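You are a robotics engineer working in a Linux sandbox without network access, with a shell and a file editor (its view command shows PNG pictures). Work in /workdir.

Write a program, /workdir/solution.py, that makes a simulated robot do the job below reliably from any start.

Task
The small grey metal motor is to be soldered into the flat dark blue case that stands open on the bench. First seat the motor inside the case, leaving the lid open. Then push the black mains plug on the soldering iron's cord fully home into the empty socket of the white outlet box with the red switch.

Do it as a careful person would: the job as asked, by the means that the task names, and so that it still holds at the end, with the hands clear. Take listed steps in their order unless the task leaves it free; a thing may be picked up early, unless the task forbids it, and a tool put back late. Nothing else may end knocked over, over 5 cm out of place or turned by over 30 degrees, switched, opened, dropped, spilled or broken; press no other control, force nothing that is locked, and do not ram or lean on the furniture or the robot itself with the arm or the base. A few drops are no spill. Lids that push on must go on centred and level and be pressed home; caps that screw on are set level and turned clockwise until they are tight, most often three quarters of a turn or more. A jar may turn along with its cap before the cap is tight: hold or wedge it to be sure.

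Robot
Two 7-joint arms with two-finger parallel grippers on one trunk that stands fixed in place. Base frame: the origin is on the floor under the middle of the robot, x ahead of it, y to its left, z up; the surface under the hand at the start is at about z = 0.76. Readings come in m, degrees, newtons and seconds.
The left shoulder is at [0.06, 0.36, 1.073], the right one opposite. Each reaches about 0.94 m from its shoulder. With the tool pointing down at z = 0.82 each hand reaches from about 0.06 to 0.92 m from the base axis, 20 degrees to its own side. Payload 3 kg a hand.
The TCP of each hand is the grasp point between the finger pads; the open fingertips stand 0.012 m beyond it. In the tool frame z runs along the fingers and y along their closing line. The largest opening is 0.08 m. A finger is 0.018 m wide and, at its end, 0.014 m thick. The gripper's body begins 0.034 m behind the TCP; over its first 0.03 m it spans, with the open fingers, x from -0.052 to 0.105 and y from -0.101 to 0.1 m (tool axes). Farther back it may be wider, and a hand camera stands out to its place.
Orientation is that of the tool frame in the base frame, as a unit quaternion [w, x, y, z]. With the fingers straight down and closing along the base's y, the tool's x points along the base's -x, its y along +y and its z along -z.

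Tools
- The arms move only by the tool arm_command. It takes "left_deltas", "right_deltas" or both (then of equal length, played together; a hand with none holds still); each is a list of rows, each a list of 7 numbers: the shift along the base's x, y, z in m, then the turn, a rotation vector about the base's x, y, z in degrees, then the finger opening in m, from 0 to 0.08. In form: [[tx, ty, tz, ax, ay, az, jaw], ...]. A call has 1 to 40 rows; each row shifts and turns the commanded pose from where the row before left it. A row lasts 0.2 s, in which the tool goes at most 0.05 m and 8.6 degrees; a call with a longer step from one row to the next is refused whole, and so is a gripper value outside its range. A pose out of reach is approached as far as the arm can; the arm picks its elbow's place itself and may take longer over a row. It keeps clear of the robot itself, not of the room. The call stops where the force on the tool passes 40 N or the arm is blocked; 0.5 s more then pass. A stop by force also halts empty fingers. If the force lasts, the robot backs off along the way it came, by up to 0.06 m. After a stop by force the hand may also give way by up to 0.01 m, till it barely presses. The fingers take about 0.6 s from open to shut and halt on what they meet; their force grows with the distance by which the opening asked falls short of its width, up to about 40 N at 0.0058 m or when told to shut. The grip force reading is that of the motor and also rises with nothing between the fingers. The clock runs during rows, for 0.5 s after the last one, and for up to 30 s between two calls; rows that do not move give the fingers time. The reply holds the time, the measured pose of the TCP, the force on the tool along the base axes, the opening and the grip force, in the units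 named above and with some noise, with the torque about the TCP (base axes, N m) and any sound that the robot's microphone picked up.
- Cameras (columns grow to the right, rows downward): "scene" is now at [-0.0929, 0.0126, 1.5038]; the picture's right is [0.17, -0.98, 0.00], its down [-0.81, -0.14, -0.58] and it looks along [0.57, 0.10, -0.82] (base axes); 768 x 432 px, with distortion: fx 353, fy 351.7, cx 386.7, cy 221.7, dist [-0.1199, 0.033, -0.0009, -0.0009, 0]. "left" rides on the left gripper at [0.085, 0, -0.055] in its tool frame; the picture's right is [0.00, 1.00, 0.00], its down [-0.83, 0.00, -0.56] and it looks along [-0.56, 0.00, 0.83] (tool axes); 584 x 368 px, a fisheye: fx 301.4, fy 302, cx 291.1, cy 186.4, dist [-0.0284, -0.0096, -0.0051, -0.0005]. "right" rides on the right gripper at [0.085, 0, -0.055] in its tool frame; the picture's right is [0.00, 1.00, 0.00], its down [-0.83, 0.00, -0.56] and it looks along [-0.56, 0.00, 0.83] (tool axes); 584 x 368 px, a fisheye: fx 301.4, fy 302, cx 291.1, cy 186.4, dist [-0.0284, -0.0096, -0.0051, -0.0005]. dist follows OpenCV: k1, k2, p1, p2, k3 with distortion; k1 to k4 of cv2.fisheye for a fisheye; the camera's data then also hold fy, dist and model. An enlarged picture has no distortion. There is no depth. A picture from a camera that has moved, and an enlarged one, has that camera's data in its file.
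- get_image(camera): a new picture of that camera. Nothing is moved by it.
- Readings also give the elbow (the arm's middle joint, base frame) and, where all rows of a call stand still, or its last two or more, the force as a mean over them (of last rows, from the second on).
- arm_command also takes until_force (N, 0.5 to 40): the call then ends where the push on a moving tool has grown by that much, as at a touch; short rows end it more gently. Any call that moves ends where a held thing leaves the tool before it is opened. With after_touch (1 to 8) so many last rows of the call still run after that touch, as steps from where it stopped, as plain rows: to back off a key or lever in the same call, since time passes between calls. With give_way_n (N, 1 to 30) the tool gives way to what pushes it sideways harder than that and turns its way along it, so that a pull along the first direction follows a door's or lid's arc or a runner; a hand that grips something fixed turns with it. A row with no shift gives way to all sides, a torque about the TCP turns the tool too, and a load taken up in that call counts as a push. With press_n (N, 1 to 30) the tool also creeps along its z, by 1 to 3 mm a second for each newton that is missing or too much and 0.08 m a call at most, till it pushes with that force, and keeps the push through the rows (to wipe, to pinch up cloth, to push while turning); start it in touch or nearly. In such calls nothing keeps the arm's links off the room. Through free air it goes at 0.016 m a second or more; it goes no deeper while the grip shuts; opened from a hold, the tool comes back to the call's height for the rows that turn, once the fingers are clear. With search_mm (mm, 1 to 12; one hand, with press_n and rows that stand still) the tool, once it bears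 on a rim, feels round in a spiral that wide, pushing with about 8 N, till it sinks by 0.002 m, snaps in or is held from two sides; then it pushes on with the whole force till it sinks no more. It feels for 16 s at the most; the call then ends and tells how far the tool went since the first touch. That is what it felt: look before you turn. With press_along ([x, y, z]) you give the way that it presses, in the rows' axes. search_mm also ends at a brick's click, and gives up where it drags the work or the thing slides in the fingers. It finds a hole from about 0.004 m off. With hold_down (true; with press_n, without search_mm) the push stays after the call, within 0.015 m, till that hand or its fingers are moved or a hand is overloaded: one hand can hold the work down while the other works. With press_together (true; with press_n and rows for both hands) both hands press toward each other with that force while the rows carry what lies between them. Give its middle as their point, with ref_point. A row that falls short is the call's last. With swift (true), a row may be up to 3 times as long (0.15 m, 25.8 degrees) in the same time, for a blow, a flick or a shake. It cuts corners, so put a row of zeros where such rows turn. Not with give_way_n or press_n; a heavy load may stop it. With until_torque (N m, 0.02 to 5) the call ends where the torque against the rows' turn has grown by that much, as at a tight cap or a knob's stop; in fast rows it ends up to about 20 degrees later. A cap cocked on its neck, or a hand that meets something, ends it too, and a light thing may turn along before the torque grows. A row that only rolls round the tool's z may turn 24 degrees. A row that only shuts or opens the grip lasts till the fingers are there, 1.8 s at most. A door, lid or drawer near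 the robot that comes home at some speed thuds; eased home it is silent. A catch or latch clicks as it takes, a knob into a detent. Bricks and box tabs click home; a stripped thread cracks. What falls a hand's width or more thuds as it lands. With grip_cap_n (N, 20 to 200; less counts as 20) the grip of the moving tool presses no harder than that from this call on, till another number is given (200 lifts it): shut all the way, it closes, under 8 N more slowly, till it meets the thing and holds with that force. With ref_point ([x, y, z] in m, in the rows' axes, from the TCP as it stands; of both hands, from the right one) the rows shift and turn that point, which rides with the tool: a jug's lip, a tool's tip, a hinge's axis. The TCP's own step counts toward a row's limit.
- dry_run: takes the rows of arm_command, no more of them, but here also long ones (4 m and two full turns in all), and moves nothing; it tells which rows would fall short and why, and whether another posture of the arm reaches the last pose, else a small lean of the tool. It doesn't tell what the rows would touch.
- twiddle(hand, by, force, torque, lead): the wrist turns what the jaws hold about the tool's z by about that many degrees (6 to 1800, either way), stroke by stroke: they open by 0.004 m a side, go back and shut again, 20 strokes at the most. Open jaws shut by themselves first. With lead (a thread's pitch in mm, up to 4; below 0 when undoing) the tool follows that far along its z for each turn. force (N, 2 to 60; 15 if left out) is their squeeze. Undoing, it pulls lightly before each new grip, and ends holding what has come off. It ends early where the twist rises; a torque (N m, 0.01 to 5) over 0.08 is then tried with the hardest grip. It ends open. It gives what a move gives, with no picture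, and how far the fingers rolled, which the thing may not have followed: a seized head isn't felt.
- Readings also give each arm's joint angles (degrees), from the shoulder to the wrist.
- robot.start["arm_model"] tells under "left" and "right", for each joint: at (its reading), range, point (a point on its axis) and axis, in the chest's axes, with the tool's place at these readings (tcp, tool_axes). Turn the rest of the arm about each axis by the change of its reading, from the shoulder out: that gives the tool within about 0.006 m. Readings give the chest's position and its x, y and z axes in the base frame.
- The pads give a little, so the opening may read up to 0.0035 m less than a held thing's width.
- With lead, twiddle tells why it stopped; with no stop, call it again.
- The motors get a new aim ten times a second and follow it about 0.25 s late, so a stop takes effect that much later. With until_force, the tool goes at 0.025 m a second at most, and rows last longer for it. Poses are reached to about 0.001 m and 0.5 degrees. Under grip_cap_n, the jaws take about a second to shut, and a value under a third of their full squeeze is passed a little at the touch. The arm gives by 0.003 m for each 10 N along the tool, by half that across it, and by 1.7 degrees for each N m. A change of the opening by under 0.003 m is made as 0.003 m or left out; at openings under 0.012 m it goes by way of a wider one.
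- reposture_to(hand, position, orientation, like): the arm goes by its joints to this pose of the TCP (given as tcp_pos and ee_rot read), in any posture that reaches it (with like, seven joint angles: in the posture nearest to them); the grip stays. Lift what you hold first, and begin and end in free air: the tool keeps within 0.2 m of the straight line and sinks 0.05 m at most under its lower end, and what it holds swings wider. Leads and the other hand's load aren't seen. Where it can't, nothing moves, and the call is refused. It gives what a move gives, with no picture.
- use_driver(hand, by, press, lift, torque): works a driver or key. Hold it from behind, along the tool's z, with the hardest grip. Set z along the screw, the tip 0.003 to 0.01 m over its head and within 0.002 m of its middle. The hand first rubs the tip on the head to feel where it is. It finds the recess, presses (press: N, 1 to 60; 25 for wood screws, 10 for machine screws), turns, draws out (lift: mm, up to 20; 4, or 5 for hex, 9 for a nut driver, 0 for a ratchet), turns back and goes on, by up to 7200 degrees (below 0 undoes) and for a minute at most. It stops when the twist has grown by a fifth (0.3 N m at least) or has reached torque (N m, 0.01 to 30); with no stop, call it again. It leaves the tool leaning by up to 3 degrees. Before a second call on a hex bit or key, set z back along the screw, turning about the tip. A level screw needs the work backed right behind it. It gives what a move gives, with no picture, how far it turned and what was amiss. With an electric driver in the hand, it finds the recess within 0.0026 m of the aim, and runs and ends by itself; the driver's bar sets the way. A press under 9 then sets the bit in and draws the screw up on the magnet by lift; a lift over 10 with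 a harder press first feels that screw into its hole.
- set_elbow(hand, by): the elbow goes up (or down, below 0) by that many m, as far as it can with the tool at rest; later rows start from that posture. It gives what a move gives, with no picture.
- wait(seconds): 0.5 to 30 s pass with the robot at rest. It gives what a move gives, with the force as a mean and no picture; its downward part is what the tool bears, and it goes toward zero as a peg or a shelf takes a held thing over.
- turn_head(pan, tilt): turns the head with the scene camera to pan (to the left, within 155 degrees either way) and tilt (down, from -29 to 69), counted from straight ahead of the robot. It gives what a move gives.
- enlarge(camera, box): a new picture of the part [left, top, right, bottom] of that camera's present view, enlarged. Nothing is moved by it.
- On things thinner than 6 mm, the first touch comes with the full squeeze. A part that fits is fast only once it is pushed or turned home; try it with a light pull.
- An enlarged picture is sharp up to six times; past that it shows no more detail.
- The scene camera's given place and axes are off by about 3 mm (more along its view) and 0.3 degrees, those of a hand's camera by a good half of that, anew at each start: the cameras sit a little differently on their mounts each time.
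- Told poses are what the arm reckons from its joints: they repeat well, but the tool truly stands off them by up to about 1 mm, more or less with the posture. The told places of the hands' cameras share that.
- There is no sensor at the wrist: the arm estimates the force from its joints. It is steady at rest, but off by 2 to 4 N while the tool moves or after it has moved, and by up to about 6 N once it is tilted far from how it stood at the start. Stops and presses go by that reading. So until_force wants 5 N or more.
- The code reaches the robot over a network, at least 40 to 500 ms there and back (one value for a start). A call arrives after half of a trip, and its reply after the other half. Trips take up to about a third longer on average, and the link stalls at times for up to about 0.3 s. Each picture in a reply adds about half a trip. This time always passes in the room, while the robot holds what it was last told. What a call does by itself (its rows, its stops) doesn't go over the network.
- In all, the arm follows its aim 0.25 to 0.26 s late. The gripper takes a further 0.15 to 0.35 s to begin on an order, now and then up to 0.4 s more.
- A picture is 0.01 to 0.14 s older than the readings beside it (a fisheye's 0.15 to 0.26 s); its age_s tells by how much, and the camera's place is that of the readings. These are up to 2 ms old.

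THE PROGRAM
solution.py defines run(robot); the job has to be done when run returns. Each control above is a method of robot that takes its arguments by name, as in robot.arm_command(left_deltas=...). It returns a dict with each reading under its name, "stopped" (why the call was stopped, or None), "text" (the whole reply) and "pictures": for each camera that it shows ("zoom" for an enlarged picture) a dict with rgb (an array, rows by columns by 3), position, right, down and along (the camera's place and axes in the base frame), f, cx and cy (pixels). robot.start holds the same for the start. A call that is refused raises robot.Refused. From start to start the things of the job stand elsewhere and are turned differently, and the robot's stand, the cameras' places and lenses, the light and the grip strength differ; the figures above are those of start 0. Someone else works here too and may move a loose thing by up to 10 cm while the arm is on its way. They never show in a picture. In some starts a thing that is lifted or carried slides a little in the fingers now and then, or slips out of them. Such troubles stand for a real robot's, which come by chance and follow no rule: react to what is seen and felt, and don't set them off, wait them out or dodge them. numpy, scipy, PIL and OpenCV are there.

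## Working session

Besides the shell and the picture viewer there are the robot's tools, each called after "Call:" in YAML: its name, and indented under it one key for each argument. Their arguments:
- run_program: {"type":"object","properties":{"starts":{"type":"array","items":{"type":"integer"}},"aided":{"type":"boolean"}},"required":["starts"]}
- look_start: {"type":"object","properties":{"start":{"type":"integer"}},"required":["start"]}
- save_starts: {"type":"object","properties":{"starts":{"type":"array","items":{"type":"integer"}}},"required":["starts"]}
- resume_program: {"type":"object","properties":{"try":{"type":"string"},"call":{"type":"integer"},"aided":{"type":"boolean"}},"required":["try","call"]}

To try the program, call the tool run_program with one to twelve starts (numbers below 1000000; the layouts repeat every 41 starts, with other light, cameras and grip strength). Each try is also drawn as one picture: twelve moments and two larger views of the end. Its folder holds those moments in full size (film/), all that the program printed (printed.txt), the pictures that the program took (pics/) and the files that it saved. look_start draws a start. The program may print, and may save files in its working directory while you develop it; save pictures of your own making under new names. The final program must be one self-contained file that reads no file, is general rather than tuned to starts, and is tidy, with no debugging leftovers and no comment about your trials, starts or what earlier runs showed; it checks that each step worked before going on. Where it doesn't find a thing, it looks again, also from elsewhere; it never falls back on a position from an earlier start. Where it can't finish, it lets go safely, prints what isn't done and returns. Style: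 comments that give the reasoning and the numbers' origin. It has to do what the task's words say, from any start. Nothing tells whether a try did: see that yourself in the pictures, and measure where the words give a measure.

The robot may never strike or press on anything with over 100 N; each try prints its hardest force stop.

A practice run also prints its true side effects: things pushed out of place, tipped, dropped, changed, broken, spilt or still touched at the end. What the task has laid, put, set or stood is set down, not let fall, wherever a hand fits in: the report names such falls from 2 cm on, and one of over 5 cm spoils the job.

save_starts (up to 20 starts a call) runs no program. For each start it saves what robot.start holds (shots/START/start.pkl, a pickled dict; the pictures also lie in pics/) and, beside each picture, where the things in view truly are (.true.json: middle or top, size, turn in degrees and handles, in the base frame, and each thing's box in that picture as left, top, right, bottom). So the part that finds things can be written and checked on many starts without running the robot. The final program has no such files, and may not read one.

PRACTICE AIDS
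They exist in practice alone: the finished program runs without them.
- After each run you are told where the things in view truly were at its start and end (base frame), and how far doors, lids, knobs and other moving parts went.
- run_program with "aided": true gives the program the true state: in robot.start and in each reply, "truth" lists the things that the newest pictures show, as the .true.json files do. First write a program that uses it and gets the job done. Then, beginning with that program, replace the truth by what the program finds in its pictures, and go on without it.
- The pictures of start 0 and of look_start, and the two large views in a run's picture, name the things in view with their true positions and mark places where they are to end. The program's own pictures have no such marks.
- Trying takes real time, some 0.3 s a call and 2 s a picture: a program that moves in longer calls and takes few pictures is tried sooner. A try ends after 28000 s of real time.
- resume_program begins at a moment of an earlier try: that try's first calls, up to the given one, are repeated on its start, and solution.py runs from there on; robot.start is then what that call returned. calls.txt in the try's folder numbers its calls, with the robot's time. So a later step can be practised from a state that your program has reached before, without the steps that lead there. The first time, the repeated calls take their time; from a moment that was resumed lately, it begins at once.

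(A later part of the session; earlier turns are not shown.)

Call:
run_program:
  starts: [178,180,181,182,183,184]

```text
start 178: the program ran to its end; ended at 260 s after 182 calls; force stops 0; side effects: none; picture: runs/073_start178/film.png
truly, at the start (base frame, m): small motor middle [0.374, 0.117, 0.77], turned -155.0 degrees; flat bit case middle [0.675, -0.202, 0.768], turned -128.0 degrees; soldering iron plug middle [0.688, -0.067, 0.781], turned 179.0 degrees; socket middle [0.885, -0.16, 0.79], turned -90.0 degrees; large screwdriver middle [0.71, 0.135, 0.771], turned -15.0 degrees; nipper handle middle [0.715, 0.14, 0.778], turned to 29.8 degrees (shut 0.0, open 30.0); soldering iron cord middle [0.601, 0.102, 0.764]; wire nippers middle [0.708, 0.187, 0.767], turned 5.0 degrees; small screwdriver middle [0.733, 0.092, 0.767], turned -18.0 degrees; red test probe middle [0.77, 0.168, 0.77], turned -137.0 degrees; red meter plug middle [0.78, 0.292, 0.793], turned -87.0 degrees; black test probe middle [0.759, 0.239, 0.766], turned 10.0 degrees; black meter plug middle [0.78, 0.31, 0.793], turned -87.0 degrees; bit case lid middle [0.702, -0.168, 0.816], turned to 95.0 degrees (shut 0.0, open 95.0); old toothbrush middle [0.793, 0.154, 0.767], turned -37.0 degrees; multimeter dial middle [0.82, 0.321, 0.824], turned to -60.0 degrees (shut -150.0, open 150.0)
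truly, at the end (base frame, m): small motor middle [0.675, -0.209, 0.775], turned -128.0 degrees; flat bit case middle [0.675, -0.202, 0.768], turned -128.0 degrees; soldering iron plug middle [0.885, -0.16, 0.804], turned -90.0 degrees; socket middle [0.885, -0.16, 0.79], turned -90.0 degrees; blue bottle cap middle [0.75, -0.495, 0.871], turned -90.0 degrees; soldering iron cord middle [0.643, 0.079, 0.766]; steel parts dish middle [0.67, -0.38, 0.77], turned -90.0 degrees; large screwdriver middle [0.71, 0.135, 0.771], turned -15.0 degrees; white solvent dish middle [0.59, -0.49, 0.777], turned -90.0 degrees; nipper handle middle [0.715, 0.14, 0.778], turned to 29.8 degrees (shut 0.0, open 30.0); alcohol bottle middle [0.75, -0.495, 0.818], turned -90.0 degrees; small screwdriver middle [0.733, 0.092, 0.767], turned -18.0 degrees; bit case lid middle [0.702, -0.168, 0.816], turned to 95.0 degrees (shut 0.0, open 95.0); wire nippers middle [0.708, 0.187, 0.767], turned 5.0 degrees; spliced stiff wire middle [0.772, -0.394, 0.763], turned -82.0 degrees; red test probe middle [0.77, 0.168, 0.77], turned -138.0 degrees
truly, parts that move: nipper handle turns from 0 (shut) to 30 (open) degrees: 29.8 at the start, 29.8 to 29.8 on the way, 29.8 at the end; bit case lid turns from 0 (shut) to 95 (open) degrees: 95 at the start, 95 to 95 on the way, 95 at the end; multimeter dial turns from -150 (shut) to 150 (open) degrees: -60 at the start, -60 to -60 on the way, -60 at the end; iron temperature wheel turns from -125 (shut) to 125 (open) degrees: 25 at the start, 25 to 25 on the way, 25 at the end; bench outlet switch turns from -12 (shut) to 12 (open) degrees: -12 at the start, -12 to -12 on the way, -12 at the end; tweezer leaf turns from 0 (shut) to 3 (open) degrees: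 3.2 at the start, 3.2 to 3.2 on the way, 3.2 at the end; stand solder reel turns from -720 (shut) to 720 (open) degrees: 0 at the start, 0 to 0 on the way, 0 at the end; parts box lid turns from 0 (shut) to 110 (open) degrees: 91 at the start, 91 to 91 on the way, 91 at the end
Setback: stopped in row 5 (right hand): the held thing left the tool; the commanded pose is now the measured one
Done.

start 180: the program ran to its end; ended at 210 s after 114 calls; force stops 0; side effects: none; picture: runs/073_start180/film.png
truly, at the start (base frame, m): small motor middle [0.475, 0.012, 0.77], turned 158.0 degrees; flat bit case middle [0.628, 0.019, 0.768], turned -53.0 degrees; soldering iron plug middle [0.552, 0.2, 0.781], turned 5.0 degrees; socket middle [0.885, 0.09, 0.79], turned -90.0 degrees; soldering iron cord middle [0.574, 0.333, 0.765]; large screwdriver middle [0.71, 0.385, 0.771], turned -15.0 degrees; blue bottle cap middle [0.75, -0.245, 0.871], turned -90.0 degrees; white solvent dish middle [0.59, -0.24, 0.777], turned -90.0 degrees; nipper handle middle [0.716, 0.39, 0.778], turned to 29.8 degrees (shut 0.0, open 30.0); small screwdriver middle [0.733, 0.342, 0.767], turned -18.0 degrees; wire nippers middle [0.708, 0.437, 0.767], turned 5.0 degrees; bit case lid middle [0.601, 0.054, 0.816], turned to 95.0 degrees (shut 0.0, open 95.0); steel parts dish middle [0.67, -0.13, 0.77], turned -90.0 degrees; alcohol bottle middle [0.75, -0.245, 0.818], turned -90.0 degrees; red test probe middle [0.77, 0.418, 0.77], turned -137.0 degrees; black test probe middle [0.759, 0.489, 0.766], turned 10.0 degrees
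truly, at the end (base frame, m): small motor middle [0.632, 0.015, 0.775], turned -53.0 degrees; flat bit case middle [0.628, 0.019, 0.768], turned -53.0 degrees; soldering iron plug middle [0.885, 0.09, 0.804], turned -90.0 degrees; socket middle [0.885, 0.09, 0.79], turned -90.0 degrees; blue bottle cap middle [0.75, -0.245, 0.871], turned -90.0 degrees; soldering iron cord middle [0.617, 0.317, 0.769]; bit case lid middle [0.601, 0.054, 0.816], turned to 95.0 degrees (shut 0.0, open 95.0); steel parts dish middle [0.67, -0.13, 0.77], turned -90.0 degrees; large screwdriver middle [0.71, 0.385, 0.771], turned -15.0 degrees; white solvent dish middle [0.59, -0.24, 0.777], turned -90.0 degrees; nipper handle middle [0.716, 0.39, 0.778], turned to 29.8 degrees (shut 0.0, open 30.0); alcohol bottle middle [0.75, -0.245, 0.818], turned -90.0 degrees; small screwdriver middle [0.733, 0.342, 0.767], turned -18.0 degrees; wire nippers middle [0.708, 0.437, 0.767], turned 5.0 degrees; spliced stiff wire middle [0.772, -0.144, 0.763], turned -82.0 degrees; red test probe middle [0.77, 0.418, 0.77], turned -137.0 degrees
truly, parts that move: nipper handle turns from 0 (shut) to 30 (open) degrees: 29.8 at the start, 29.8 to 29.8 on the way, 29.8 at the end; bit case lid turns from 0 (shut) to 95 (open) degrees: 95 at the start, 95 to 95 on the way, 95 at the end; tweezer leaf turns from 0 (shut) to 3 (open) degrees: 3.2 at the start, 3.2 to 3.2 on the way, 3.2 at the end; iron temperature wheel turns from -125 (shut) to 125 (open) degrees: 25 at the start, 25 to 25 on the way, 25 at the end; bench outlet switch turns from -12 (shut) to 12 (open) degrees: -12 at the start, -12 to -12 on the way, -12 at the end; stand solder reel turns from -720 (shut) to 720 (open) degrees: 0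 at the start, 0 to 0 on the way, 0 at the end; cells drawer slides from 0 (shut) to 105 (open) mm: 0 at the start, 0 to 0 on the way, 0 at the end; salvage drawer slides from 0 (shut) to 105 (open) mm: 0 at the start, 0 to 0 on the way, 0 at the end
Done.

start 181: the program ran to its end; ended at 161 s after 116 calls; force stops 0; side effects: none; picture: runs/073_start181/film.png
truly, at the start (base frame, m): small motor middle [0.415, 0.155, 0.77], turned -146.0 degrees; flat bit case middle [0.742, -0.155, 0.768], turned 168.0 degrees; soldering iron plug middle [0.616, -0.067, 0.781], turned 108.0 degrees; socket middle [0.935, -0.11, 0.79], turned -90.0 degrees; soldering iron cord middle [0.642, 0.14, 0.765]; large screwdriver middle [0.76, 0.185, 0.771], turned -15.0 degrees; white solvent dish middle [0.64, -0.44, 0.777], turned -90.0 degrees; blue bottle cap middle [0.8, -0.445, 0.871], turned -90.0 degrees; steel parts dish middle [0.72, -0.33, 0.77], turned -90.0 degrees; nipper handle middle [0.765, 0.19, 0.778], turned to 29.8 degrees (shut 0.0, open 30.0); wire nippers middle [0.758, 0.237, 0.767], turned 5.0 degrees; alcohol bottle middle [0.8, -0.445, 0.818], turned -90.0 degrees; small screwdriver middle [0.783, 0.142, 0.767], turned -18.0 degrees; black meter lead middle [0.723, 0.381, 0.763]; bit case lid middle [0.785, -0.165, 0.816], turned to 95.0 degrees (shut 0.0, open 95.0); iron temperature wheel middle [0.674, 0.446, 0.778], turned to 25.0 degrees (shut -125.0, open 125.0)
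truly, at the end (base frame, m): small motor middle [0.729, -0.151, 0.774], turned 168.0 degrees; flat bit case middle [0.742, -0.155, 0.768], turned 167.0 degrees; soldering iron plug middle [0.935, -0.11, 0.804], turned -90.0 degrees; socket middle [0.935, -0.11, 0.79], turned -90.0 degrees; blue bottle cap middle [0.8, -0.445, 0.871], turned -90.0 degrees; soldering iron cord middle [0.674, 0.137, 0.768]; steel parts dish middle [0.72, -0.33, 0.77], turned -90.0 degrees; large screwdriver middle [0.76, 0.185, 0.771], turned -15.0 degrees; white solvent dish middle [0.64, -0.44, 0.777], turned -90.0 degrees; nipper handle middle [0.765, 0.19, 0.778], turned to 29.8 degrees (shut 0.0, open 30.0); bit case lid middle [0.785, -0.164, 0.816], turned to 95.0 degrees (shut 0.0, open 95.0); alcohol bottle middle [0.8, -0.445, 0.818], turned -90.0 degrees; small screwdriver middle [0.783, 0.142, 0.767], turned -18.0 degrees; wire nippers middle [0.758, 0.237, 0.767], turned 5.0 degrees; spliced stiff wire middle [0.822, -0.344, 0.763], turned -82.0 degrees; red test probe middle [0.82, 0.219, 0.77], turned -137.0 degrees
truly, parts that move: nipper handle turns from 0 (shut) to 30 (open) degrees: 29.8 at the start, 29.8 to 29.8 on the way, 29.8 at the end; bit case lid turns from 0 (shut) to 95 (open) degrees: 95 at the start, 95 to 95 on the way, 95 at the end; iron temperature wheel turns from -125 (shut) to 125 (open) degrees: 25 at the start, 25 to 25 on the way, 25 at the end; bench outlet switch turns from -12 (shut) to 12 (open) degrees: -12 at the start, -12 to -12 on the way, -12 at the end; tweezer leaf turns from 0 (shut) to 3 (open) degrees: 3.2 at the start, 3.2 to 3.2 on the way, 3.2 at the end; stand solder reel turns from -720 (shut) to 720 (open) degrees: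 0 at the start, 0 to 0 on the way, 0 at the end; parts box lid turns from 0 (shut) to 110 (open) degrees: 91 at the start, 91 to 91 on the way, 91 at the end
Done.

start 182: the program ran to its end; ended at 256 s after 150 calls; force stops 0; side effects: none; picture: runs/073_start182/film.png
truly, at the start (base frame, m): small motor middle [0.309, -0.006, 0.77], turned -107.0 degrees; flat bit case middle [0.665, 0.032, 0.768], turned -177.0 degrees; soldering iron plug middle [0.636, 0.186, 0.781], turned 78.0 degrees; socket middle [0.885, 0.04, 0.79], turned -90.0 degrees; blue bottle cap middle [0.75, -0.295, 0.871], turned -90.0 degrees; steel parts dish middle [0.67, -0.18, 0.77], turned -90.0 degrees; large screwdriver middle [0.71, 0.335, 0.771], turned -15.0 degrees; soldering iron cord middle [0.609, 0.314, 0.765]; white solvent dish middle [0.59, -0.29, 0.777], turned -90.0 degrees; bit case lid middle [0.709, 0.034, 0.816], turned to 95.0 degrees (shut 0.0, open 95.0); alcohol bottle middle [0.75, -0.295, 0.818], turned -90.0 degrees; spliced stiff wire middle [0.772, -0.194, 0.763], turned -82.0 degrees; nipper handle middle [0.715, 0.34, 0.778], turned to 29.8 degrees (shut 0.0, open 30.0); wire nippers middle [0.708, 0.387, 0.767], turned 5.0 degrees; small screwdriver middle [0.733, 0.292, 0.767], turned -18.0 degrees; test lamp middle [0.84, -0.145, 0.784], turned -85.0 degrees
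truly, at the end (base frame, m): small motor middle [0.661, 0.031, 0.775], turned -178.0 degrees; flat bit case middle [0.669, 0.032, 0.768], turned -177.0 degrees; soldering iron plug middle [0.885, 0.04, 0.804], turned -90.0 degrees; socket middle [0.885, 0.04, 0.79], turned -90.0 degrees; blue bottle cap middle [0.75, -0.295, 0.871], turned -90.0 degrees; soldering iron cord middle [0.635, 0.261, 0.771]; steel parts dish middle [0.67, -0.18, 0.77], turned -90.0 degrees; large screwdriver middle [0.71, 0.335, 0.771], turned -15.0 degrees; white solvent dish middle [0.59, -0.29, 0.777], turned -90.0 degrees; nipper handle middle [0.716, 0.34, 0.778], turned to 29.8 degrees (shut 0.0, open 30.0); alcohol bottle middle [0.75, -0.295, 0.818], turned -90.0 degrees; small screwdriver middle [0.733, 0.292, 0.767], turned -18.0 degrees; bit case lid middle [0.713, 0.034, 0.816], turned to 95.0 degrees (shut 0.0, open 95.0); wire nippers middle [0.708, 0.387, 0.767], turned 5.0 degrees; spliced stiff wire middle [0.772, -0.194, 0.763], turned -82.0 degrees; red test probe middle [0.77, 0.368, 0.77], turned -138.0 degrees
truly, parts that move: bit case lid turns from 0 (shut) to 95 (open) degrees: 95 at the start, 86.3 to 95 on the way, 95 at the end; nipper handle turns from 0 (shut) to 30 (open) degrees: 29.8 at the start, 29.8 to 29.8 on the way, 29.8 at the end; iron temperature wheel turns from -125 (shut) to 125 (open) degrees: 25 at the start, 25 to 25 on the way, 25 at the end; tweezer leaf turns from 0 (shut) to 3 (open) degrees: 3.2 at the start, 3.2 to 3.2 on the way, 3.2 at the end; bench outlet switch turns from -12 (shut) to 12 (open) degrees: -12 at the start, -12 to -12 on the way, -12 at the end; stand solder reel turns from -720 (shut) to 720 (open) degrees: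 0 at the start, 0 to 0 on the way, 0 at the end; salvage drawer slides from 0 (shut) to 105 (open) mm: 0 at the start, 0 to 0 on the way, 0 at the end; sleeves drawer slides from 0 (shut) to 105 (open) mm: 0 at the start, 0 to 0 on the way, 0 at the end
Done.

start 183: the program ran to its end; ended at 193 s after 127 calls; force stops 0; side effects: none; picture: runs/073_start183/film.png
truly, at the start (base frame, m): small motor middle [0.446, -0.125, 0.77], turned -29.0 degrees; flat bit case middle [0.551, -0.096, 0.768], turned -116.0 degrees; soldering iron plug middle [0.692, -0.075, 0.781], turned 44.0 degrees; socket middle [0.885, -0.01, 0.79], turned -90.0 degrees; white solvent dish middle [0.59, -0.34, 0.777], turned -90.0 degrees; blue bottle cap middle [0.75, -0.345, 0.871], turned -90.0 degrees; soldering iron cord middle [0.605, 0.193, 0.764]; large screwdriver middle [0.71, 0.285, 0.771], turned -15.0 degrees; nipper handle middle [0.715, 0.29, 0.778], turned to 29.8 degrees (shut 0.0, open 30.0); small screwdriver middle [0.733, 0.242, 0.767], turned -18.0 degrees; steel parts dish middle [0.67, -0.23, 0.77], turned -90.0 degrees; alcohol bottle middle [0.75, -0.345, 0.818], turned -90.0 degrees; wire nippers middle [0.708, 0.337, 0.767], turned 5.0 degrees; bit case lid middle [0.57, -0.057, 0.816], turned to 95.0 degrees (shut 0.0, open 95.0); red test probe middle [0.77, 0.319, 0.77], turned -137.0 degrees; old toothbrush middle [0.793, 0.304, 0.767], turned -37.0 degrees
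truly, at the end (base frame, m): small motor middle [0.553, -0.095, 0.775], turned 64.0 degrees; flat bit case middle [0.551, -0.096, 0.768], turned -116.0 degrees; soldering iron plug middle [0.885, -0.01, 0.804], turned -90.0 degrees; socket middle [0.885, -0.01, 0.79], turned -90.0 degrees; blue bottle cap middle [0.75, -0.345, 0.871], turned -90.0 degrees; soldering iron cord middle [0.646, 0.197, 0.769]; bit case lid middle [0.57, -0.057, 0.816], turned to 95.0 degrees (shut 0.0, open 95.0); steel parts dish middle [0.67, -0.23, 0.77], turned -90.0 degrees; large screwdriver middle [0.71, 0.285, 0.771], turned -15.0 degrees; white solvent dish middle [0.59, -0.34, 0.777], turned -90.0 degrees; nipper handle middle [0.715, 0.29, 0.778], turned to 29.8 degrees (shut 0.0, open 30.0); alcohol bottle middle [0.75, -0.345, 0.818], turned -90.0 degrees; small screwdriver middle [0.733, 0.242, 0.767], turned -18.0 degrees; wire nippers middle [0.708, 0.337, 0.767], turned 5.0 degrees; spliced stiff wire middle [0.772, -0.244, 0.763], turned -82.0 degrees; red test probe middle [0.77, 0.319, 0.77], turned -138.0 degrees
truly, parts that move: nipper handle turns from 0 (shut) to 30 (open) degrees: 29.8 at the start, 29.8 to 29.8 on the way, 29.8 at the end; bit case lid turns from 0 (shut) to 95 (open) degrees: 95 at the start, 95 to 95 on the way, 95 at the end; iron temperature wheel turns from -125 (shut) to 125 (open) degrees: 25 at the start, 25 to 25 on the way, 25 at the end; bench outlet switch turns from -12 (shut) to 12 (open) degrees: -12 at the start, -12 to -12 on the way, -12 at the end; stand solder reel turns from -720 (shut) to 720 (open) degrees: 0 at the start, 0 to 0 on the way, 0 at the end; parts box lid turns from 0 (shut) to 110 (open) degrees: 91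 at the start, 91 to 91 on the way, 91 at the end
Done.

start 184: the program ran to its end; ended at 302 s after 199 calls; force stops 0; side effects: none; picture: runs/073_start184/film.png
truly, at the start (base frame, m): small motor middle [0.292, 0.102, 0.77], turned -143.0 degrees; flat bit case middle [0.554, 0.136, 0.768], turned 84.0 degrees; soldering iron plug middle [0.73, 0.04, 0.781], turned 59.0 degrees; socket middle [0.885, 0.04, 0.79], turned -90.0 degrees; bit case lid middle [0.549, 0.092, 0.816], turned to 95.0 degrees (shut 0.0, open 95.0); large screwdriver middle [0.71, 0.335, 0.771], turned -15.0 degrees; soldering iron cord middle [0.61, 0.28, 0.765]; steel parts dish middle [0.67, -0.18, 0.77], turned -90.0 degrees; white solvent dish middle [0.59, -0.29, 0.777], turned -90.0 degrees; blue bottle cap middle [0.75, -0.295, 0.871], turned -90.0 degrees; nipper handle middle [0.715, 0.34, 0.778], turned to 29.8 degrees (shut 0.0, open 30.0); wire nippers middle [0.708, 0.387, 0.767], turned 5.0 degrees; small screwdriver middle [0.733, 0.292, 0.767], turned -18.0 degrees; spliced stiff wire middle [0.772, -0.194, 0.763], turned -82.0 degrees; alcohol bottle middle [0.75, -0.295, 0.818], turned -90.0 degrees; black meter lead middle [0.673, 0.531, 0.763]
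truly, at the end (base frame, m): small motor middle [0.554, 0.144, 0.774], turned 84.0 degrees; flat bit case middle [0.554, 0.136, 0.768], turned 84.0 degrees; soldering iron plug middle [0.885, 0.04, 0.804], turned -90.0 degrees; socket middle [0.885, 0.04, 0.79], turned -90.0 degrees; blue bottle cap middle [0.75, -0.295, 0.871], turned -90.0 degrees; soldering iron cord middle [0.624, 0.281, 0.767]; bit case lid middle [0.549, 0.092, 0.816], turned to 95.0 degrees (shut 0.0, open 95.0); steel parts dish middle [0.67, -0.18, 0.77], turned -90.0 degrees; large screwdriver middle [0.71, 0.335, 0.771], turned -15.0 degrees; white solvent dish middle [0.59, -0.29, 0.777], turned -90.0 degrees; nipper handle middle [0.715, 0.34, 0.778], turned to 29.8 degrees (shut 0.0, open 30.0); alcohol bottle middle [0.75, -0.295, 0.818], turned -90.0 degrees; small screwdriver middle [0.733, 0.292, 0.767], turned -18.0 degrees; spliced stiff wire middle [0.772, -0.194, 0.763], turned -82.0 degrees; wire nippers middle [0.708, 0.387, 0.767], turned 5.0 degrees; red test probe middle [0.77, 0.368, 0.77], turned -137.0 degrees
truly, parts that move: bit case lid turns from 0 (shut) to 95 (open) degrees: 95 at the start, 95 to 95 on the way, 95 at the end; nipper handle turns from 0 (shut) to 30 (open) degrees: 29.8 at the start, 29.8 to 29.8 on the way, 29.8 at the end; iron temperature wheel turns from -125 (shut) to 125 (open) degrees: 25 at the start, 25 to 25 on the way, 25 at the end; tweezer leaf turns from 0 (shut) to 3 (open) degrees: 3.2 at the start, 3.2 to 3.2 on the way, 3.2 at the end; bench outlet switch turns from -12 (shut) to 12 (open) degrees: -12 at the start, -12 to -12 on the way, -12 at the end; stand solder reel turns from -720 (shut) to 720 (open) degrees: 0 at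 the start, 0 to 0 on the way, 0 at the end; salvage drawer slides from 0 (shut) to 105 (open) mm: 0 at the start, 0 to 0 on the way, 0 at the end; cells drawer slides from 0 (shut) to 105 (open) mm: 0 at the start, 0 to 0 on the way, 0 at the end
Setback: stopped in row 3 (left hand): the held thing left the tool; the commanded pose is now the measured one
Done.
```

Call:
run_program:
  starts: [226,187,189,403,200]

```text
start 226: the program ran to its end; ended at 490 s after 380 calls; force stops 0; side effects: small motor was dropped, not set down; picture: runs/074_start226/film.png
truly, at the start (base frame, m): small motor middle [0.698, 0.089, 0.771], turned 115.0 degrees; flat bit case middle [0.694, -0.017, 0.768], turned -146.0 degrees; soldering iron plug middle [0.654, 0.091, 0.781], turned -17.0 degrees; socket middle [0.885, 0.04, 0.79], turned -90.0 degrees; blue bottle cap middle [0.75, -0.295, 0.871], turned -90.0 degrees; steel parts dish middle [0.67, -0.18, 0.77], turned -90.0 degrees; white solvent dish middle [0.59, -0.29, 0.777], turned -90.0 degrees; alcohol bottle middle [0.75, -0.295, 0.818], turned -90.0 degrees; spliced stiff wire middle [0.772, -0.194, 0.763], turned -82.0 degrees; bit case lid middle [0.73, 0.008, 0.816], turned to 95.0 degrees (shut 0.0, open 95.0); test lamp middle [0.84, -0.145, 0.784], turned -85.0 degrees; large screwdriver middle [0.71, 0.335, 0.771], turned -15.0 degrees; soldering iron cord middle [0.595, 0.283, 0.764]; nipper handle middle [0.715, 0.34, 0.778], turned to 29.8 degrees (shut 0.0, open 30.0); wire nippers middle [0.708, 0.387, 0.767], turned 5.0 degrees; small screwdriver middle [0.733, 0.292, 0.767], turned -18.0 degrees
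truly, at the end (base frame, m): small motor middle [0.758, 0.024, 0.771], turned 140.0 degrees; flat bit case middle [0.694, -0.017, 0.768], turned -146.0 degrees; soldering iron plug middle [0.654, 0.091, 0.781], turned -17.0 degrees; socket middle [0.885, 0.04, 0.79], turned -90.0 degrees; blue bottle cap middle [0.75, -0.295, 0.871], turned -90.0 degrees; soldering iron cord middle [0.595, 0.283, 0.764]; steel parts dish middle [0.67, -0.18, 0.77], turned -90.0 degrees; large screwdriver middle [0.71, 0.335, 0.771], turned -15.0 degrees; white solvent dish middle [0.59, -0.29, 0.777], turned -90.0 degrees; nipper handle middle [0.715, 0.34, 0.778], turned to 29.8 degrees (shut 0.0, open 30.0); alcohol bottle middle [0.75, -0.295, 0.818], turned -90.0 degrees; small screwdriver middle [0.733, 0.292, 0.767], turned -18.0 degrees; bit case lid middle [0.73, 0.008, 0.816], turned to 95.0 degrees (shut 0.0, open 95.0); wire nippers middle [0.708, 0.387, 0.767], turned 5.0 degrees; spliced stiff wire middle [0.772, -0.194, 0.763], turned -82.0 degrees; red test probe middle [0.77, 0.368, 0.77], turned -137.0 degrees
truly, parts that move: bit case lid turns from 0 (shut) to 95 (open) degrees: 95 at the start, 95 to 95 on the way, 95 at the end; nipper handle turns from 0 (shut) to 30 (open) degrees: 29.8 at the start, 29.8 to 29.8 on the way, 29.8 at the end; tweezer leaf turns from 0 (shut) to 3 (open) degrees: 3.2 at the start, 3.2 to 3.2 on the way, 3.2 at the end; iron temperature wheel turns from -125 (shut) to 125 (open) degrees: 25 at the start, 25 to 25 on the way, 25 at the end; bench outlet switch turns from -12 (shut) to 12 (open) degrees: -12 at the start, -12 to -12 on the way, -12 at the end; stand solder reel turns from -720 (shut) to 720 (open) degrees: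 0 at the start, 0 to 0 on the way, 0 at the end
Setback: stopped in row 9 (left hand): the held thing left the tool; the commanded pose is now the measured one
Setback: found no way to take the motor
Setback: found no way to take the motor
Setback: found no way to take the motor
Setback: found no way to take the motor
Setback: found no way to take the motor
Setback: found no way to take the motor
Setback: found no way to take the motor
Setback: found no way to take the motor
Setback: found no way to take the motor
Setback: found no way to take the motor
Setback: found no way to take the motor
Not done, as last seen: the motor isn't seated in the case; the plug isn't home in the socket

start 187: the program ran to its end; ended at 174 s after 124 calls; force stops 0; side effects: none; picture: runs/074_start187/film.png
truly, at the start (base frame, m): small motor middle [0.658, 0.058, 0.77], turned -28.0 degrees; flat bit case middle [0.799, 0.051, 0.768], turned 66.0 degrees; soldering iron plug middle [0.672, 0.144, 0.781], turned -66.0 degrees; socket middle [0.935, 0.09, 0.79], turned -90.0 degrees; blue bottle cap middle [0.8, -0.245, 0.871], turned -90.0 degrees; large screwdriver middle [0.76, 0.385, 0.771], turned -15.0 degrees; white solvent dish middle [0.64, -0.24, 0.777], turned -90.0 degrees; steel parts dish middle [0.72, -0.13, 0.77], turned -90.0 degrees; soldering iron cord middle [0.628, 0.331, 0.765]; bit case lid middle [0.781, 0.011, 0.816], turned to 95.0 degrees (shut 0.0, open 95.0); alcohol bottle middle [0.8, -0.245, 0.818], turned -90.0 degrees; nipper handle middle [0.766, 0.39, 0.778], turned to 29.8 degrees (shut 0.0, open 30.0); wire nippers middle [0.758, 0.437, 0.767], turned 5.0 degrees; spliced stiff wire middle [0.822, -0.144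, 0.763], turned -82.0 degrees; small screwdriver middle [0.783, 0.342, 0.767], turned -18.0 degrees; black meter lead middle [0.723, 0.581, 0.763]
truly, at the end (base frame, m): small motor middle [0.799, 0.047, 0.775], turned -91.0 degrees; flat bit case middle [0.799, 0.051, 0.768], turned 66.0 degrees; soldering iron plug middle [0.935, 0.09, 0.804], turned -90.0 degrees; socket middle [0.935, 0.09, 0.79], turned -90.0 degrees; blue bottle cap middle [0.8, -0.245, 0.871], turned -90.0 degrees; soldering iron cord middle [0.682, 0.323, 0.767]; steel parts dish middle [0.72, -0.13, 0.77], turned -90.0 degrees; large screwdriver middle [0.76, 0.385, 0.771], turned -15.0 degrees; bit case lid middle [0.781, 0.011, 0.816], turned to 95.0 degrees (shut 0.0, open 95.0); white solvent dish middle [0.64, -0.24, 0.777], turned -90.0 degrees; nipper handle middle [0.766, 0.39, 0.778], turned to 29.8 degrees (shut 0.0, open 30.0); alcohol bottle middle [0.8, -0.245, 0.818], turned -90.0 degrees; small screwdriver middle [0.783, 0.342, 0.767], turned -18.0 degrees; spliced stiff wire middle [0.822, -0.144, 0.763], turned -82.0 degrees; wire nippers middle [0.758, 0.437, 0.767], turned 5.0 degrees; red test probe middle [0.82, 0.418, 0.77], turned -137.0 degrees
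truly, parts that move: bit case lid turns from 0 (shut) to 95 (open) degrees: 95 at the start, 95 to 95 on the way, 95 at the end; nipper handle turns from 0 (shut) to 30 (open) degrees: 29.8 at the start, 29.8 to 29.8 on the way, 29.8 at the end; tweezer leaf turns from 0 (shut) to 3 (open) degrees: 3.2 at the start, 3.2 to 3.2 on the way, 3.2 at the end; iron temperature wheel turns from -125 (shut) to 125 (open) degrees: 25 at the start, 25 to 25 on the way, 25 at the end; bench outlet switch turns from -12 (shut) to 12 (open) degrees: -12 at the start, -12 to -12 on the way, -12 at the end; stand solder reel turns from -720 (shut) to 720 (open) degrees: 0 at the start, 0 to 0 on the way, 0 at the end; salvage drawer slides from 0 (shut) to 105 (open) mm: 0 at the start, 0 to 0 on the way, 0 at the end; sleeves drawer slides from 0 (shut) to 105 (open) mm: 0 at the start, 0 to 0 on the way, 0 at the end
Done.

start 189: the program ran to its end; ended at 560 s after 457 calls; force stops 2, the hardest at 62 N; side effects: small motor does not stay where it was left; picture: runs/074_start189/film.png
truly, at the start (base frame, m): small motor middle [0.305, 0.156, 0.77], turned 113.0 degrees; flat bit case middle [0.587, 0.177, 0.768], turned -118.0 degrees; soldering iron plug middle [0.666, -0.043, 0.781], turned 45.0 degrees; socket middle [0.885, 0.04, 0.79], turned -90.0 degrees; blue bottle cap middle [0.75, -0.295, 0.871], turned -90.0 degrees; steel parts dish middle [0.67, -0.18, 0.77], turned -90.0 degrees; alcohol bottle middle [0.75, -0.295, 0.818], turned -90.0 degrees; white solvent dish middle [0.59, -0.29, 0.777], turned -90.0 degrees; bit case lid middle [0.608, 0.216, 0.816], turned to 95.0 degrees (shut 0.0, open 95.0); large screwdriver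 middle [0.71, 0.335, 0.771], turned -15.0 degrees; spliced stiff wire middle [0.772, -0.194, 0.763], turned -82.0 degrees; nipper handle middle [0.716, 0.34, 0.778], turned to 29.8 degrees (shut 0.0, open 30.0); wire nippers middle [0.708, 0.387, 0.767], turned 5.0 degrees; soldering iron cord middle [0.656, 0.261, 0.769]; test lamp middle [0.84, -0.145, 0.784], turned -85.0 degrees; small screwdriver middle [0.733, 0.292, 0.767], turned -18.0 degrees
truly, at the end (base frame, m): flat bit case middle [0.587, 0.177, 0.768], turned -118.0 degrees; soldering iron plug middle [0.666, -0.043, 0.781], turned 45.0 degrees; socket middle [0.885, 0.04, 0.79], turned -90.0 degrees; bit case lid middle [0.608, 0.216, 0.816], turned to 95.0 degrees (shut 0.0, open 95.0); white solvent dish middle [0.59, -0.29, 0.777], turned -90.0 degrees; large screwdriver middle [0.71, 0.335, 0.771], turned -15.0 degrees; soldering iron cord middle [0.656, 0.261, 0.769]; steel parts dish middle [0.67, -0.18, 0.77], turned -90.0 degrees; blue bottle cap middle [0.75, -0.295, 0.871], turned -90.0 degrees; nipper handle middle [0.716, 0.34, 0.778], turned to 29.8 degrees (shut 0.0, open 30.0); wire nippers middle [0.708, 0.387, 0.767], turned 5.0 degrees; alcohol bottle middle [0.75, -0.295, 0.818], turned -90.0 degrees; small screwdriver middle [0.733, 0.292, 0.767], turned -18.0 degrees; spliced stiff wire middle [0.772, -0.194, 0.763], turned -82.0 degrees; red test probe middle [0.77, 0.368, 0.77], turned -138.0 degrees; black meter lead middle [0.673, 0.531, 0.763]
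truly, parts that move: bit case lid turns from 0 (shut) to 95 (open) degrees: 95 at the start, 95 to 95 on the way, 95 at the end; nipper handle turns from 0 (shut) to 30 (open) degrees: 29.8 at the start, 29.8 to 29.8 on the way, 29.8 at the end; tweezer leaf turns from 0 (shut) to 3 (open) degrees: 3.2 at the start, 3.2 to 3.2 on the way, 3.2 at the end; bench outlet switch turns from -12 (shut) to 12 (open) degrees: -12 at the start, -12 to -12 on the way, -12 at the end
Setback: stopped in row 12 (left hand): the held thing left the tool; the commanded pose is now the measured one
Setback: stopped in row 7 (left hand): the held thing left the tool; the commanded pose is now the measured one
Setback: stopped in row 13 (left hand): the force on the tool passed its limit at 40 N (the readings are from after the stop); the commanded pose is now the measured one
Setback: stopped in row 13 (left hand): the force on the tool passed its limit at 62 N (the readings are from after the stop); the commanded pose is now the measured one
Setback: stopped in row 7 (left hand): the held thing left the tool; the commanded pose is now the measured one
Setback: the motor isn't to be seen
Setback: the motor isn't to be seen
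Setback: the motor isn't to be seen
Setback: the motor isn't to be seen
Not done, as last seen: the motor isn't seated in the case; the plug isn't home in the socket

start 403: the program ran to its end; ended at 508 s after 285 calls; force stops 0; side effects: none; picture: runs/074_start403/film.png
truly, at the start (base frame, m): small motor middle [0.475, 0.347, 0.77], turned -59.0 degrees; flat bit case middle [0.751, 0.132, 0.768], turned -64.0 degrees; soldering iron plug middle [0.644, 0.173, 0.781], turned 26.0 degrees; socket middle [0.935, 0.09, 0.79], turned -90.0 degrees; white solvent dish middle [0.64, -0.24, 0.777], turned -90.0 degrees; large screwdriver middle [0.76, 0.385, 0.771], turned -15.0 degrees; steel parts dish middle [0.72, -0.13, 0.77], turned -90.0 degrees; blue bottle cap middle [0.8, -0.245, 0.871], turned -90.0 degrees; soldering iron cord middle [0.677, 0.321, 0.767]; wire nippers middle [0.758, 0.437, 0.767], turned 5.0 degrees; alcohol bottle middle [0.8, -0.245, 0.818], turned -90.0 degrees; nipper handle middle [0.766, 0.39, 0.778], turned to 29.8 degrees (shut 0.0, open 30.0); bit case lid middle [0.732, 0.171, 0.816], turned to 95.0 degrees (shut 0.0, open 95.0); black meter lead middle [0.723, 0.581, 0.763]; spliced stiff wire middle [0.822, -0.144, 0.763], turned -82.0 degrees
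truly, at the end (base frame, m): small motor middle [0.747, 0.138, 0.775], turned 117.0 degrees; flat bit case middle [0.745, 0.136, 0.768], turned -62.0 degrees; soldering iron plug middle [0.935, 0.09, 0.804], turned -90.0 degrees; socket middle [0.935, 0.09, 0.79], turned -90.0 degrees; blue bottle cap middle [0.8, -0.245, 0.871], turned -90.0 degrees; bit case lid middle [0.724, 0.175, 0.816], turned to 95.0 degrees (shut 0.0, open 95.0); soldering iron cord middle [0.706, 0.31, 0.769]; steel parts dish middle [0.72, -0.13, 0.77], turned -90.0 degrees; large screwdriver middle [0.76, 0.385, 0.771], turned -15.0 degrees; white solvent dish middle [0.64, -0.24, 0.777], turned -90.0 degrees; nipper handle middle [0.766, 0.39, 0.778], turned to 29.8 degrees (shut 0.0, open 30.0); alcohol bottle middle [0.8, -0.245, 0.818], turned -90.0 degrees; small screwdriver middle [0.783, 0.342, 0.767], turned -18.0 degrees; wire nippers middle [0.758, 0.437, 0.767], turned 5.0 degrees; spliced stiff wire middle [0.822, -0.144, 0.763], turned -82.0 degrees; red test probe middle [0.82, 0.418, 0.77], turned -138.0 degrees
truly, parts that move: nipper handle turns from 0 (shut) to 30 (open) degrees: 29.8 at the start, 29.8 to 29.8 on the way, 29.8 at the end; bit case lid turns from 0 (shut) to 95 (open) degrees: 95 at the start, 94.7 to 95 on the way, 95 at the end; tweezer leaf turns from 0 (shut) to 3 (open) degrees: 3.2 at the start, 3.2 to 3.2 on the way, 3.2 at the end; iron temperature wheel turns from -125 (shut) to 125 (open) degrees: 25 at the start, 25 to 25 on the way, 25 at the end; bench outlet switch turns from -12 (shut) to 12 (open) degrees: -12 at the start, -12 to -12 on the way, -12 at the end; stand solder reel turns from -720 (shut) to 720 (open) degrees: 0 at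 the start, 0 to 0 on the way, 0 at the end; salvage drawer slides from 0 (shut) to 105 (open) mm: 0 at the start, 0 to 0 on the way, 0 at the end; sleeves drawer slides from 0 (shut) to 105 (open) mm: 0 at the start, 0 to 0 on the way, 0 at the end
Setback: the motor isn't where it was
Setback: stopped in row 6 (left hand): the held thing left the tool; the commanded pose is now the measured one
Setback: stopped in row 4 (left hand): the held thing left the tool; the commanded pose is now the measured one
Done.

start 200: the program ran to its end; ended at 197 s after 152 calls; force stops 0; side effects: none; picture: runs/074_start200/film.png
truly, at the start (base frame, m): small motor middle [0.702, 0.054, 0.77], turned 128.0 degrees; flat bit case middle [0.618, 0.149, 0.768], turned -166.0 degrees; soldering iron plug middle [0.733, -0.091, 0.781], turned 103.0 degrees; socket middle [0.885, 0.04, 0.79], turned -90.0 degrees; blue bottle cap middle [0.75, -0.295, 0.871], turned -90.0 degrees; white solvent dish middle [0.59, -0.29, 0.777], turned -90.0 degrees; steel parts dish middle [0.67, -0.18, 0.77], turned -90.0 degrees; alcohol bottle middle [0.75, -0.295, 0.818], turned -90.0 degrees; bit case lid middle [0.661, 0.16, 0.816], turned to 95.0 degrees (shut 0.0, open 95.0); large screwdriver middle [0.71, 0.335, 0.771], turned -15.0 degrees; spliced stiff wire middle [0.772, -0.194, 0.763], turned -82.0 degrees; soldering iron cord middle [0.642, 0.255, 0.764]; nipper handle middle [0.715, 0.34, 0.778], turned to 29.8 degrees (shut 0.0, open 30.0); small screwdriver middle [0.733, 0.292, 0.767], turned -18.0 degrees; wire nippers middle [0.708, 0.387, 0.767], turned 5.0 degrees; red test probe middle [0.77, 0.368, 0.77], turned -137.0 degrees
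truly, at the end (base frame, m): small motor middle [0.615, 0.154, 0.774], turned 14.0 degrees; flat bit case middle [0.618, 0.149, 0.768], turned -166.0 degrees; soldering iron plug middle [0.885, 0.04, 0.804], turned -90.0 degrees; socket middle [0.885, 0.04, 0.79], turned -90.0 degrees; bit case lid middle [0.661, 0.16, 0.816], turned to 95.0 degrees (shut 0.0, open 95.0); blue bottle cap middle [0.75, -0.295, 0.871], turned -90.0 degrees; soldering iron cord middle [0.65, 0.26, 0.767]; steel parts dish middle [0.67, -0.18, 0.77], turned -90.0 degrees; large screwdriver middle [0.71, 0.335, 0.771], turned -15.0 degrees; white solvent dish middle [0.59, -0.29, 0.777], turned -90.0 degrees; nipper handle middle [0.715, 0.34, 0.778], turned to 29.8 degrees (shut 0.0, open 30.0); alcohol bottle middle [0.75, -0.295, 0.818], turned -90.0 degrees; small screwdriver middle [0.733, 0.292, 0.767], turned -18.0 degrees; spliced stiff wire middle [0.772, -0.194, 0.763], turned -82.0 degrees; wire nippers middle [0.708, 0.387, 0.767], turned 5.0 degrees; red test probe middle [0.77, 0.368, 0.77], turned -138.0 degrees
truly, parts that move: bit case lid turns from 0 (shut) to 95 (open) degrees: 95 at the start, 95 to 95 on the way, 95 at the end; nipper handle turns from 0 (shut) to 30 (open) degrees: 29.8 at the start, 29.8 to 29.8 on the way, 29.8 at the end; iron temperature wheel turns from -125 (shut) to 125 (open) degrees: 25 at the start, 25 to 25 on the way, 25 at the end; bench outlet switch turns from -12 (shut) to 12 (open) degrees: -12 at the start, -12 to -12 on the way, -12 at the end; cells drawer slides from 0 (shut) to 105 (open) mm: 0 at the start, 0 to 0 on the way, 0 at the end; capacitors drawer slides from 0 (shut) to 105 (open) mm: 0 at the start, 0 to 0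 on the way, 0 at the end; relays drawer slides from 0 (shut) to 105 (open) mm: 0 at the start, 0 to 0 on the way, 0 at the end; stand solder reel turns from -720 (shut) to 720 (open) degrees: 0 at the start, 0 to 0 on the way, 0 at the end
Done.
```

```bash
cd /workdir && ls runs/074_start189 | head; ls runs/074_start189/pics | wc -l; head -c 600 runs/074_start189/calls.txt; echo; awk '{print $1,$2,$3,$4}' runs/074_start189/calls.txt | grep -v -E 'get_image|enlarge|dry_run' | awk '{printf "%s ", $0; if (NR%8==0) print ""}' | head -20 | cut -c1-260
```

```text
calls.txt
film
film.png
pics
printed.txt
solution.py
630
1 0.2 s dry_run
2 4.2 s arm_command
3 4.4 s dry_run
4 8.4 s arm_command
5 10.0 s turn_head
6 10.2 s get_image
7 10.7 s enlarge
8 11.1 s dry_run
9 15.1 s arm_command
10 15.3 s dry_run
11 19.3 s arm_command
12 19.6 s get_image
13 20.0 s get_image
14 20.4 s enlarge
15 20.8 s enlarge
16 21.2 s get_image
17 21.6 s enlarge
18 25.4 s enlarge
19 25.8 s enlarge
20 26.2 s enlarge
21 29.3 s enlarge
22 29.7 s enlarge
23 30.1 s enlarge
24 31.1 s enlarge
25 31.5 s enlarge
26 31.9 s enlarge
27 33.2 s dry_run
28 37.2 s arm_command
29 37.4 s dry_run
30 41.2 s arm_command
31 43.8 s dry_run
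32 51.4 s arm_command
2 4.2 s arm_command 4 8.4 s arm_command 5 10.0 s turn_head 9 15.1 s arm_command 11 19.3 s arm_command 28 37.2 s arm_command 30 41.2 s arm_command 32 51.4 s arm_command 
36 57.2 s arm_command 37 58.9 s arm_command 39 61.5 s arm_command 40 63.6 s arm_command 41 65.0 s arm_command 42 68.1 s arm_command 43 69.5 s arm_command 44 70.7 s arm_command 
45 72.8 s arm_command 47 79.8 s arm_command 49 84.0 s arm_command 64 99.7 s arm_command 66 104.0 s arm_command 67 106.8 s reposture_to 69 116.4 s arm_command 73 122.2 s arm_command 
74 123.9 s arm_command 76 126.3 s arm_command 77 128.7 s arm_command 78 130.0 s arm_command 79 132.2 s arm_command 80 133.6 s arm_command 81 134.9 s arm_command 82 137.3 s arm_command 
84 144.6 s arm_command 86 148.8 s arm_command 101 163.9 s arm_command 102 166.5 s reposture_to 104 170.7 s arm_command 106 178.5 s arm_command 110 183.4 s arm_command 111 185.2 s arm_command 
113 187.8 s arm_command 114 189.9 s arm_command 115 191.9 s arm_command 117 199.1 s arm_command 118 202.6 s arm_command 119 203.9 s arm_command 121 213.0 s arm_command 122 216.6 s arm_command 
123 217.9 s arm_command 125 226.3 s arm_command 126 229.9 s arm_command 127 231.2 s arm_command 128 233.8 s arm_command 130 240.3 s arm_command 132 244.5 s arm_command 144 257.8 s arm_command 
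145 259.2 s reposture_to 147 263.4 s arm_command 149 270.7 s arm_command 153 276.5 s arm_command 154 278.3 s arm_command 156 280.8 s arm_command 157 283.1 s arm_command 158 284.5 s arm_command 
159 286.6 s arm_command 160 287.9 s arm_command 161 289.2 s arm_command 162 291.4 s arm_command 164 297.4 s arm_command 166 302.4 s arm_command 189 321.0 s arm_command 191 324.3 s arm_command 
212 342.2 s arm_command 214 345.4 s arm_command 238 364.2 s arm_command 240 366.8 s arm_command 263 385.4 s arm_command 265 387.8 s arm_command 286 406.8 s arm_command 288 410.0 s arm_command 
312 430.2 s arm_command 314 432.9 s arm_command 336 452.2 s arm_command 338 454.6 s arm_command 359 473.9 s arm_command 361 477.1 s arm_command 385 497.1 s arm_command 387 499.7 s arm_command 
410 519.3 s arm_command 412 521.7 s arm_command 433 541.0 s arm_command 435 543.9 s arm_command 
```

View /workdir/runs/074_start189/film.png

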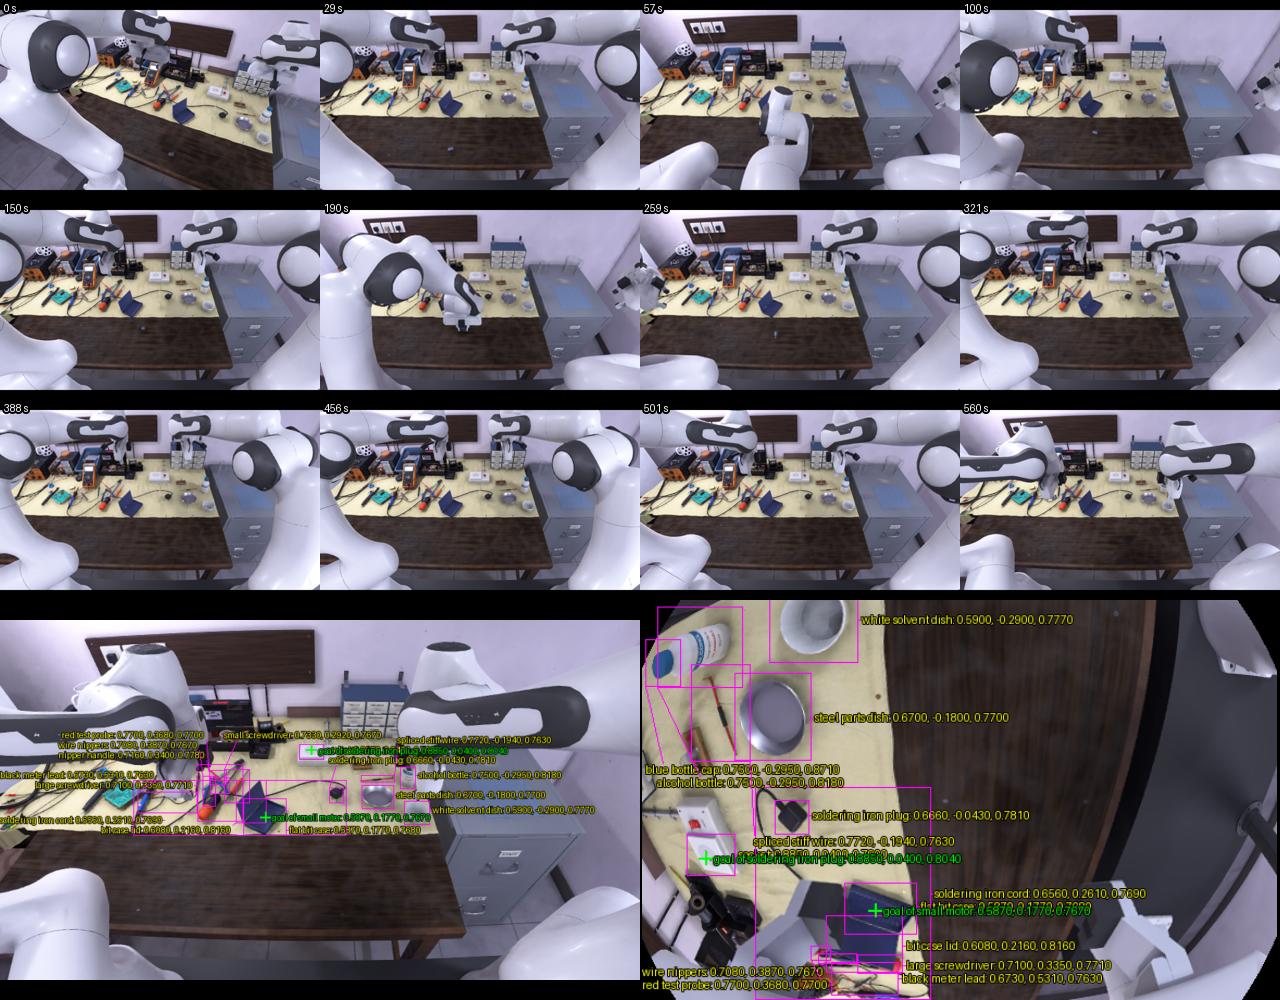

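```bash
cd /workdir && cat src/e_job.py
```

```text
# ---------------------------------------------------------------- planning

# A leg is a route, the boxes that travel along it, and the room it must have.
# A plan's first leg leads over the thing, its second down to it and up again.
# One that only moves the thing aside tells at what pitch to let it go.
Leg = namedtuple("Leg", "route boxes least")
Plan = namedtuple("Plan", "cost hand opening legs grasp aside", defaults=[None])
OutletWay = namedtuple("OutletWay", "waiting arc before route")
CLOSE, CLEAR = 0.002, 0.010     # least room next to a thing, and on the way
HOVER = BENCH + 0.15            # the fingertips then pass 4 cm over the lid
CARRY = BENCH + 0.13            # lower, as a thing may slip out
SKIM = BENCH + 0.055            # for the motor, which would bounce far; over all but the lid
PITCHES = (-30, -20, -10, 0, 15, 30, 45)        # further back, the camera meets the bench
ALONG_LID = (0, -25, 25, 180, 155, 205)         # headings from the case's at which the wide hand passes the lid
MOTOR_AHEAD = 0.004             # pads off the motor's middle: more room at the lid

# A box in the tool frame round each thing, however it is held, and the gaps that
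# the fingers may read on it: its widths, less the 3.5 mm that the pads give.
LOADS = {"motor": np.array([[(-0.022, 0.022), (-0.012, 0.012), (-0.010, 0.020)]]),
         "plug": np.array([[(-0.035, 0.035), (-0.018, 0.018), (-0.015, 0.040)]])}
GAPS = {"motor": (0.017, 0.036), "plug": (0.031, 0.0368)}
# The plug gets the full grip. The motor is light and round, and might shoot out of a hard one.
GRIPS = {"motor": 20, "plug": 200}


def windings(pose, hand):
    """The pose with each count of whole turns that the wrist, helped by the
    arm, might manage; the model has the last word."""
    for turns in range(-2, 3):
        heading = wrap(pose[3]) + 360 * turns
        if -110 < heading * SIDE[hand] < 310:
            yield np.r_[pose[:3], heading, pose[4:]]


def apart(pose, goal):
    """How far two poses differ, 5 degrees counting as 0.01 m."""
    return np.linalg.norm((pose - goal) * [1, 1, 1, 0.002, 0.002, 0.002])


def tightness(room):
    """The cost of passing close by: nothing from 15 mm on, 1 at a touch."""
    return max(0.0, 1 - room / 0.015)


def way_out(pose, boxes, obstacles, case):
    """The best of a few ways out of a grasp: its room, and two shifts from the
    pose. The first keeps the thing between the fingers until they are past it.
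    Leaning away from the lid is preferred near it, as that keeps the cord off it."""
    lid, (_, across, along) = lid_skin(case), tool_axes(pose).T
    away = pose[:3] - lid[np.linalg.norm(lid - pose[:3], axis=1).argmin()]
    ways = [UP, -along, unit(UP + 0.45 * unit(away * [1, 1, 0]))]
    if np.linalg.norm(away) < 0.08:
        ways.reverse()
    choices = []
    for rank, way in enumerate(ways):
        free = 0.03 * unit(way - (way @ across) * across)
        shifts = [0 * free, free / 2, free, free + 0.02 * way, free + 0.04 * way, free + 0.06 * way]
        room = min(hand_room(shifted(pose, shift), boxes, obstacles) for shift in shifts)
        choices.append((min(room, 0.015) - 0.001 * rank, room, free, shifts[-1]))
    return max(choices, key=lambda choice: choice[0])[1:]


def pad_lift(pitch):
    """How high the pads' middle must be for the lowest corner of the 18 mm
    pads to stay 3 mm over what the thing lies on."""
    angle = np.radians(abs(pitch))
    return 0.009 * (np.cos(angle) + np.sin(angle)) + 0.003


def held_as(tips, pitch):
    """The hold on an upright plug whose tips lie there from the pads."""
    return Held(pitched(pitch).T @ tips, pitch)


def swung(held, pitch):
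    """The hold after the plug has swung between the pads to that pitch."""
    return Held(turn("y", held.pitch - pitch) @ held.tips, pitch)
```

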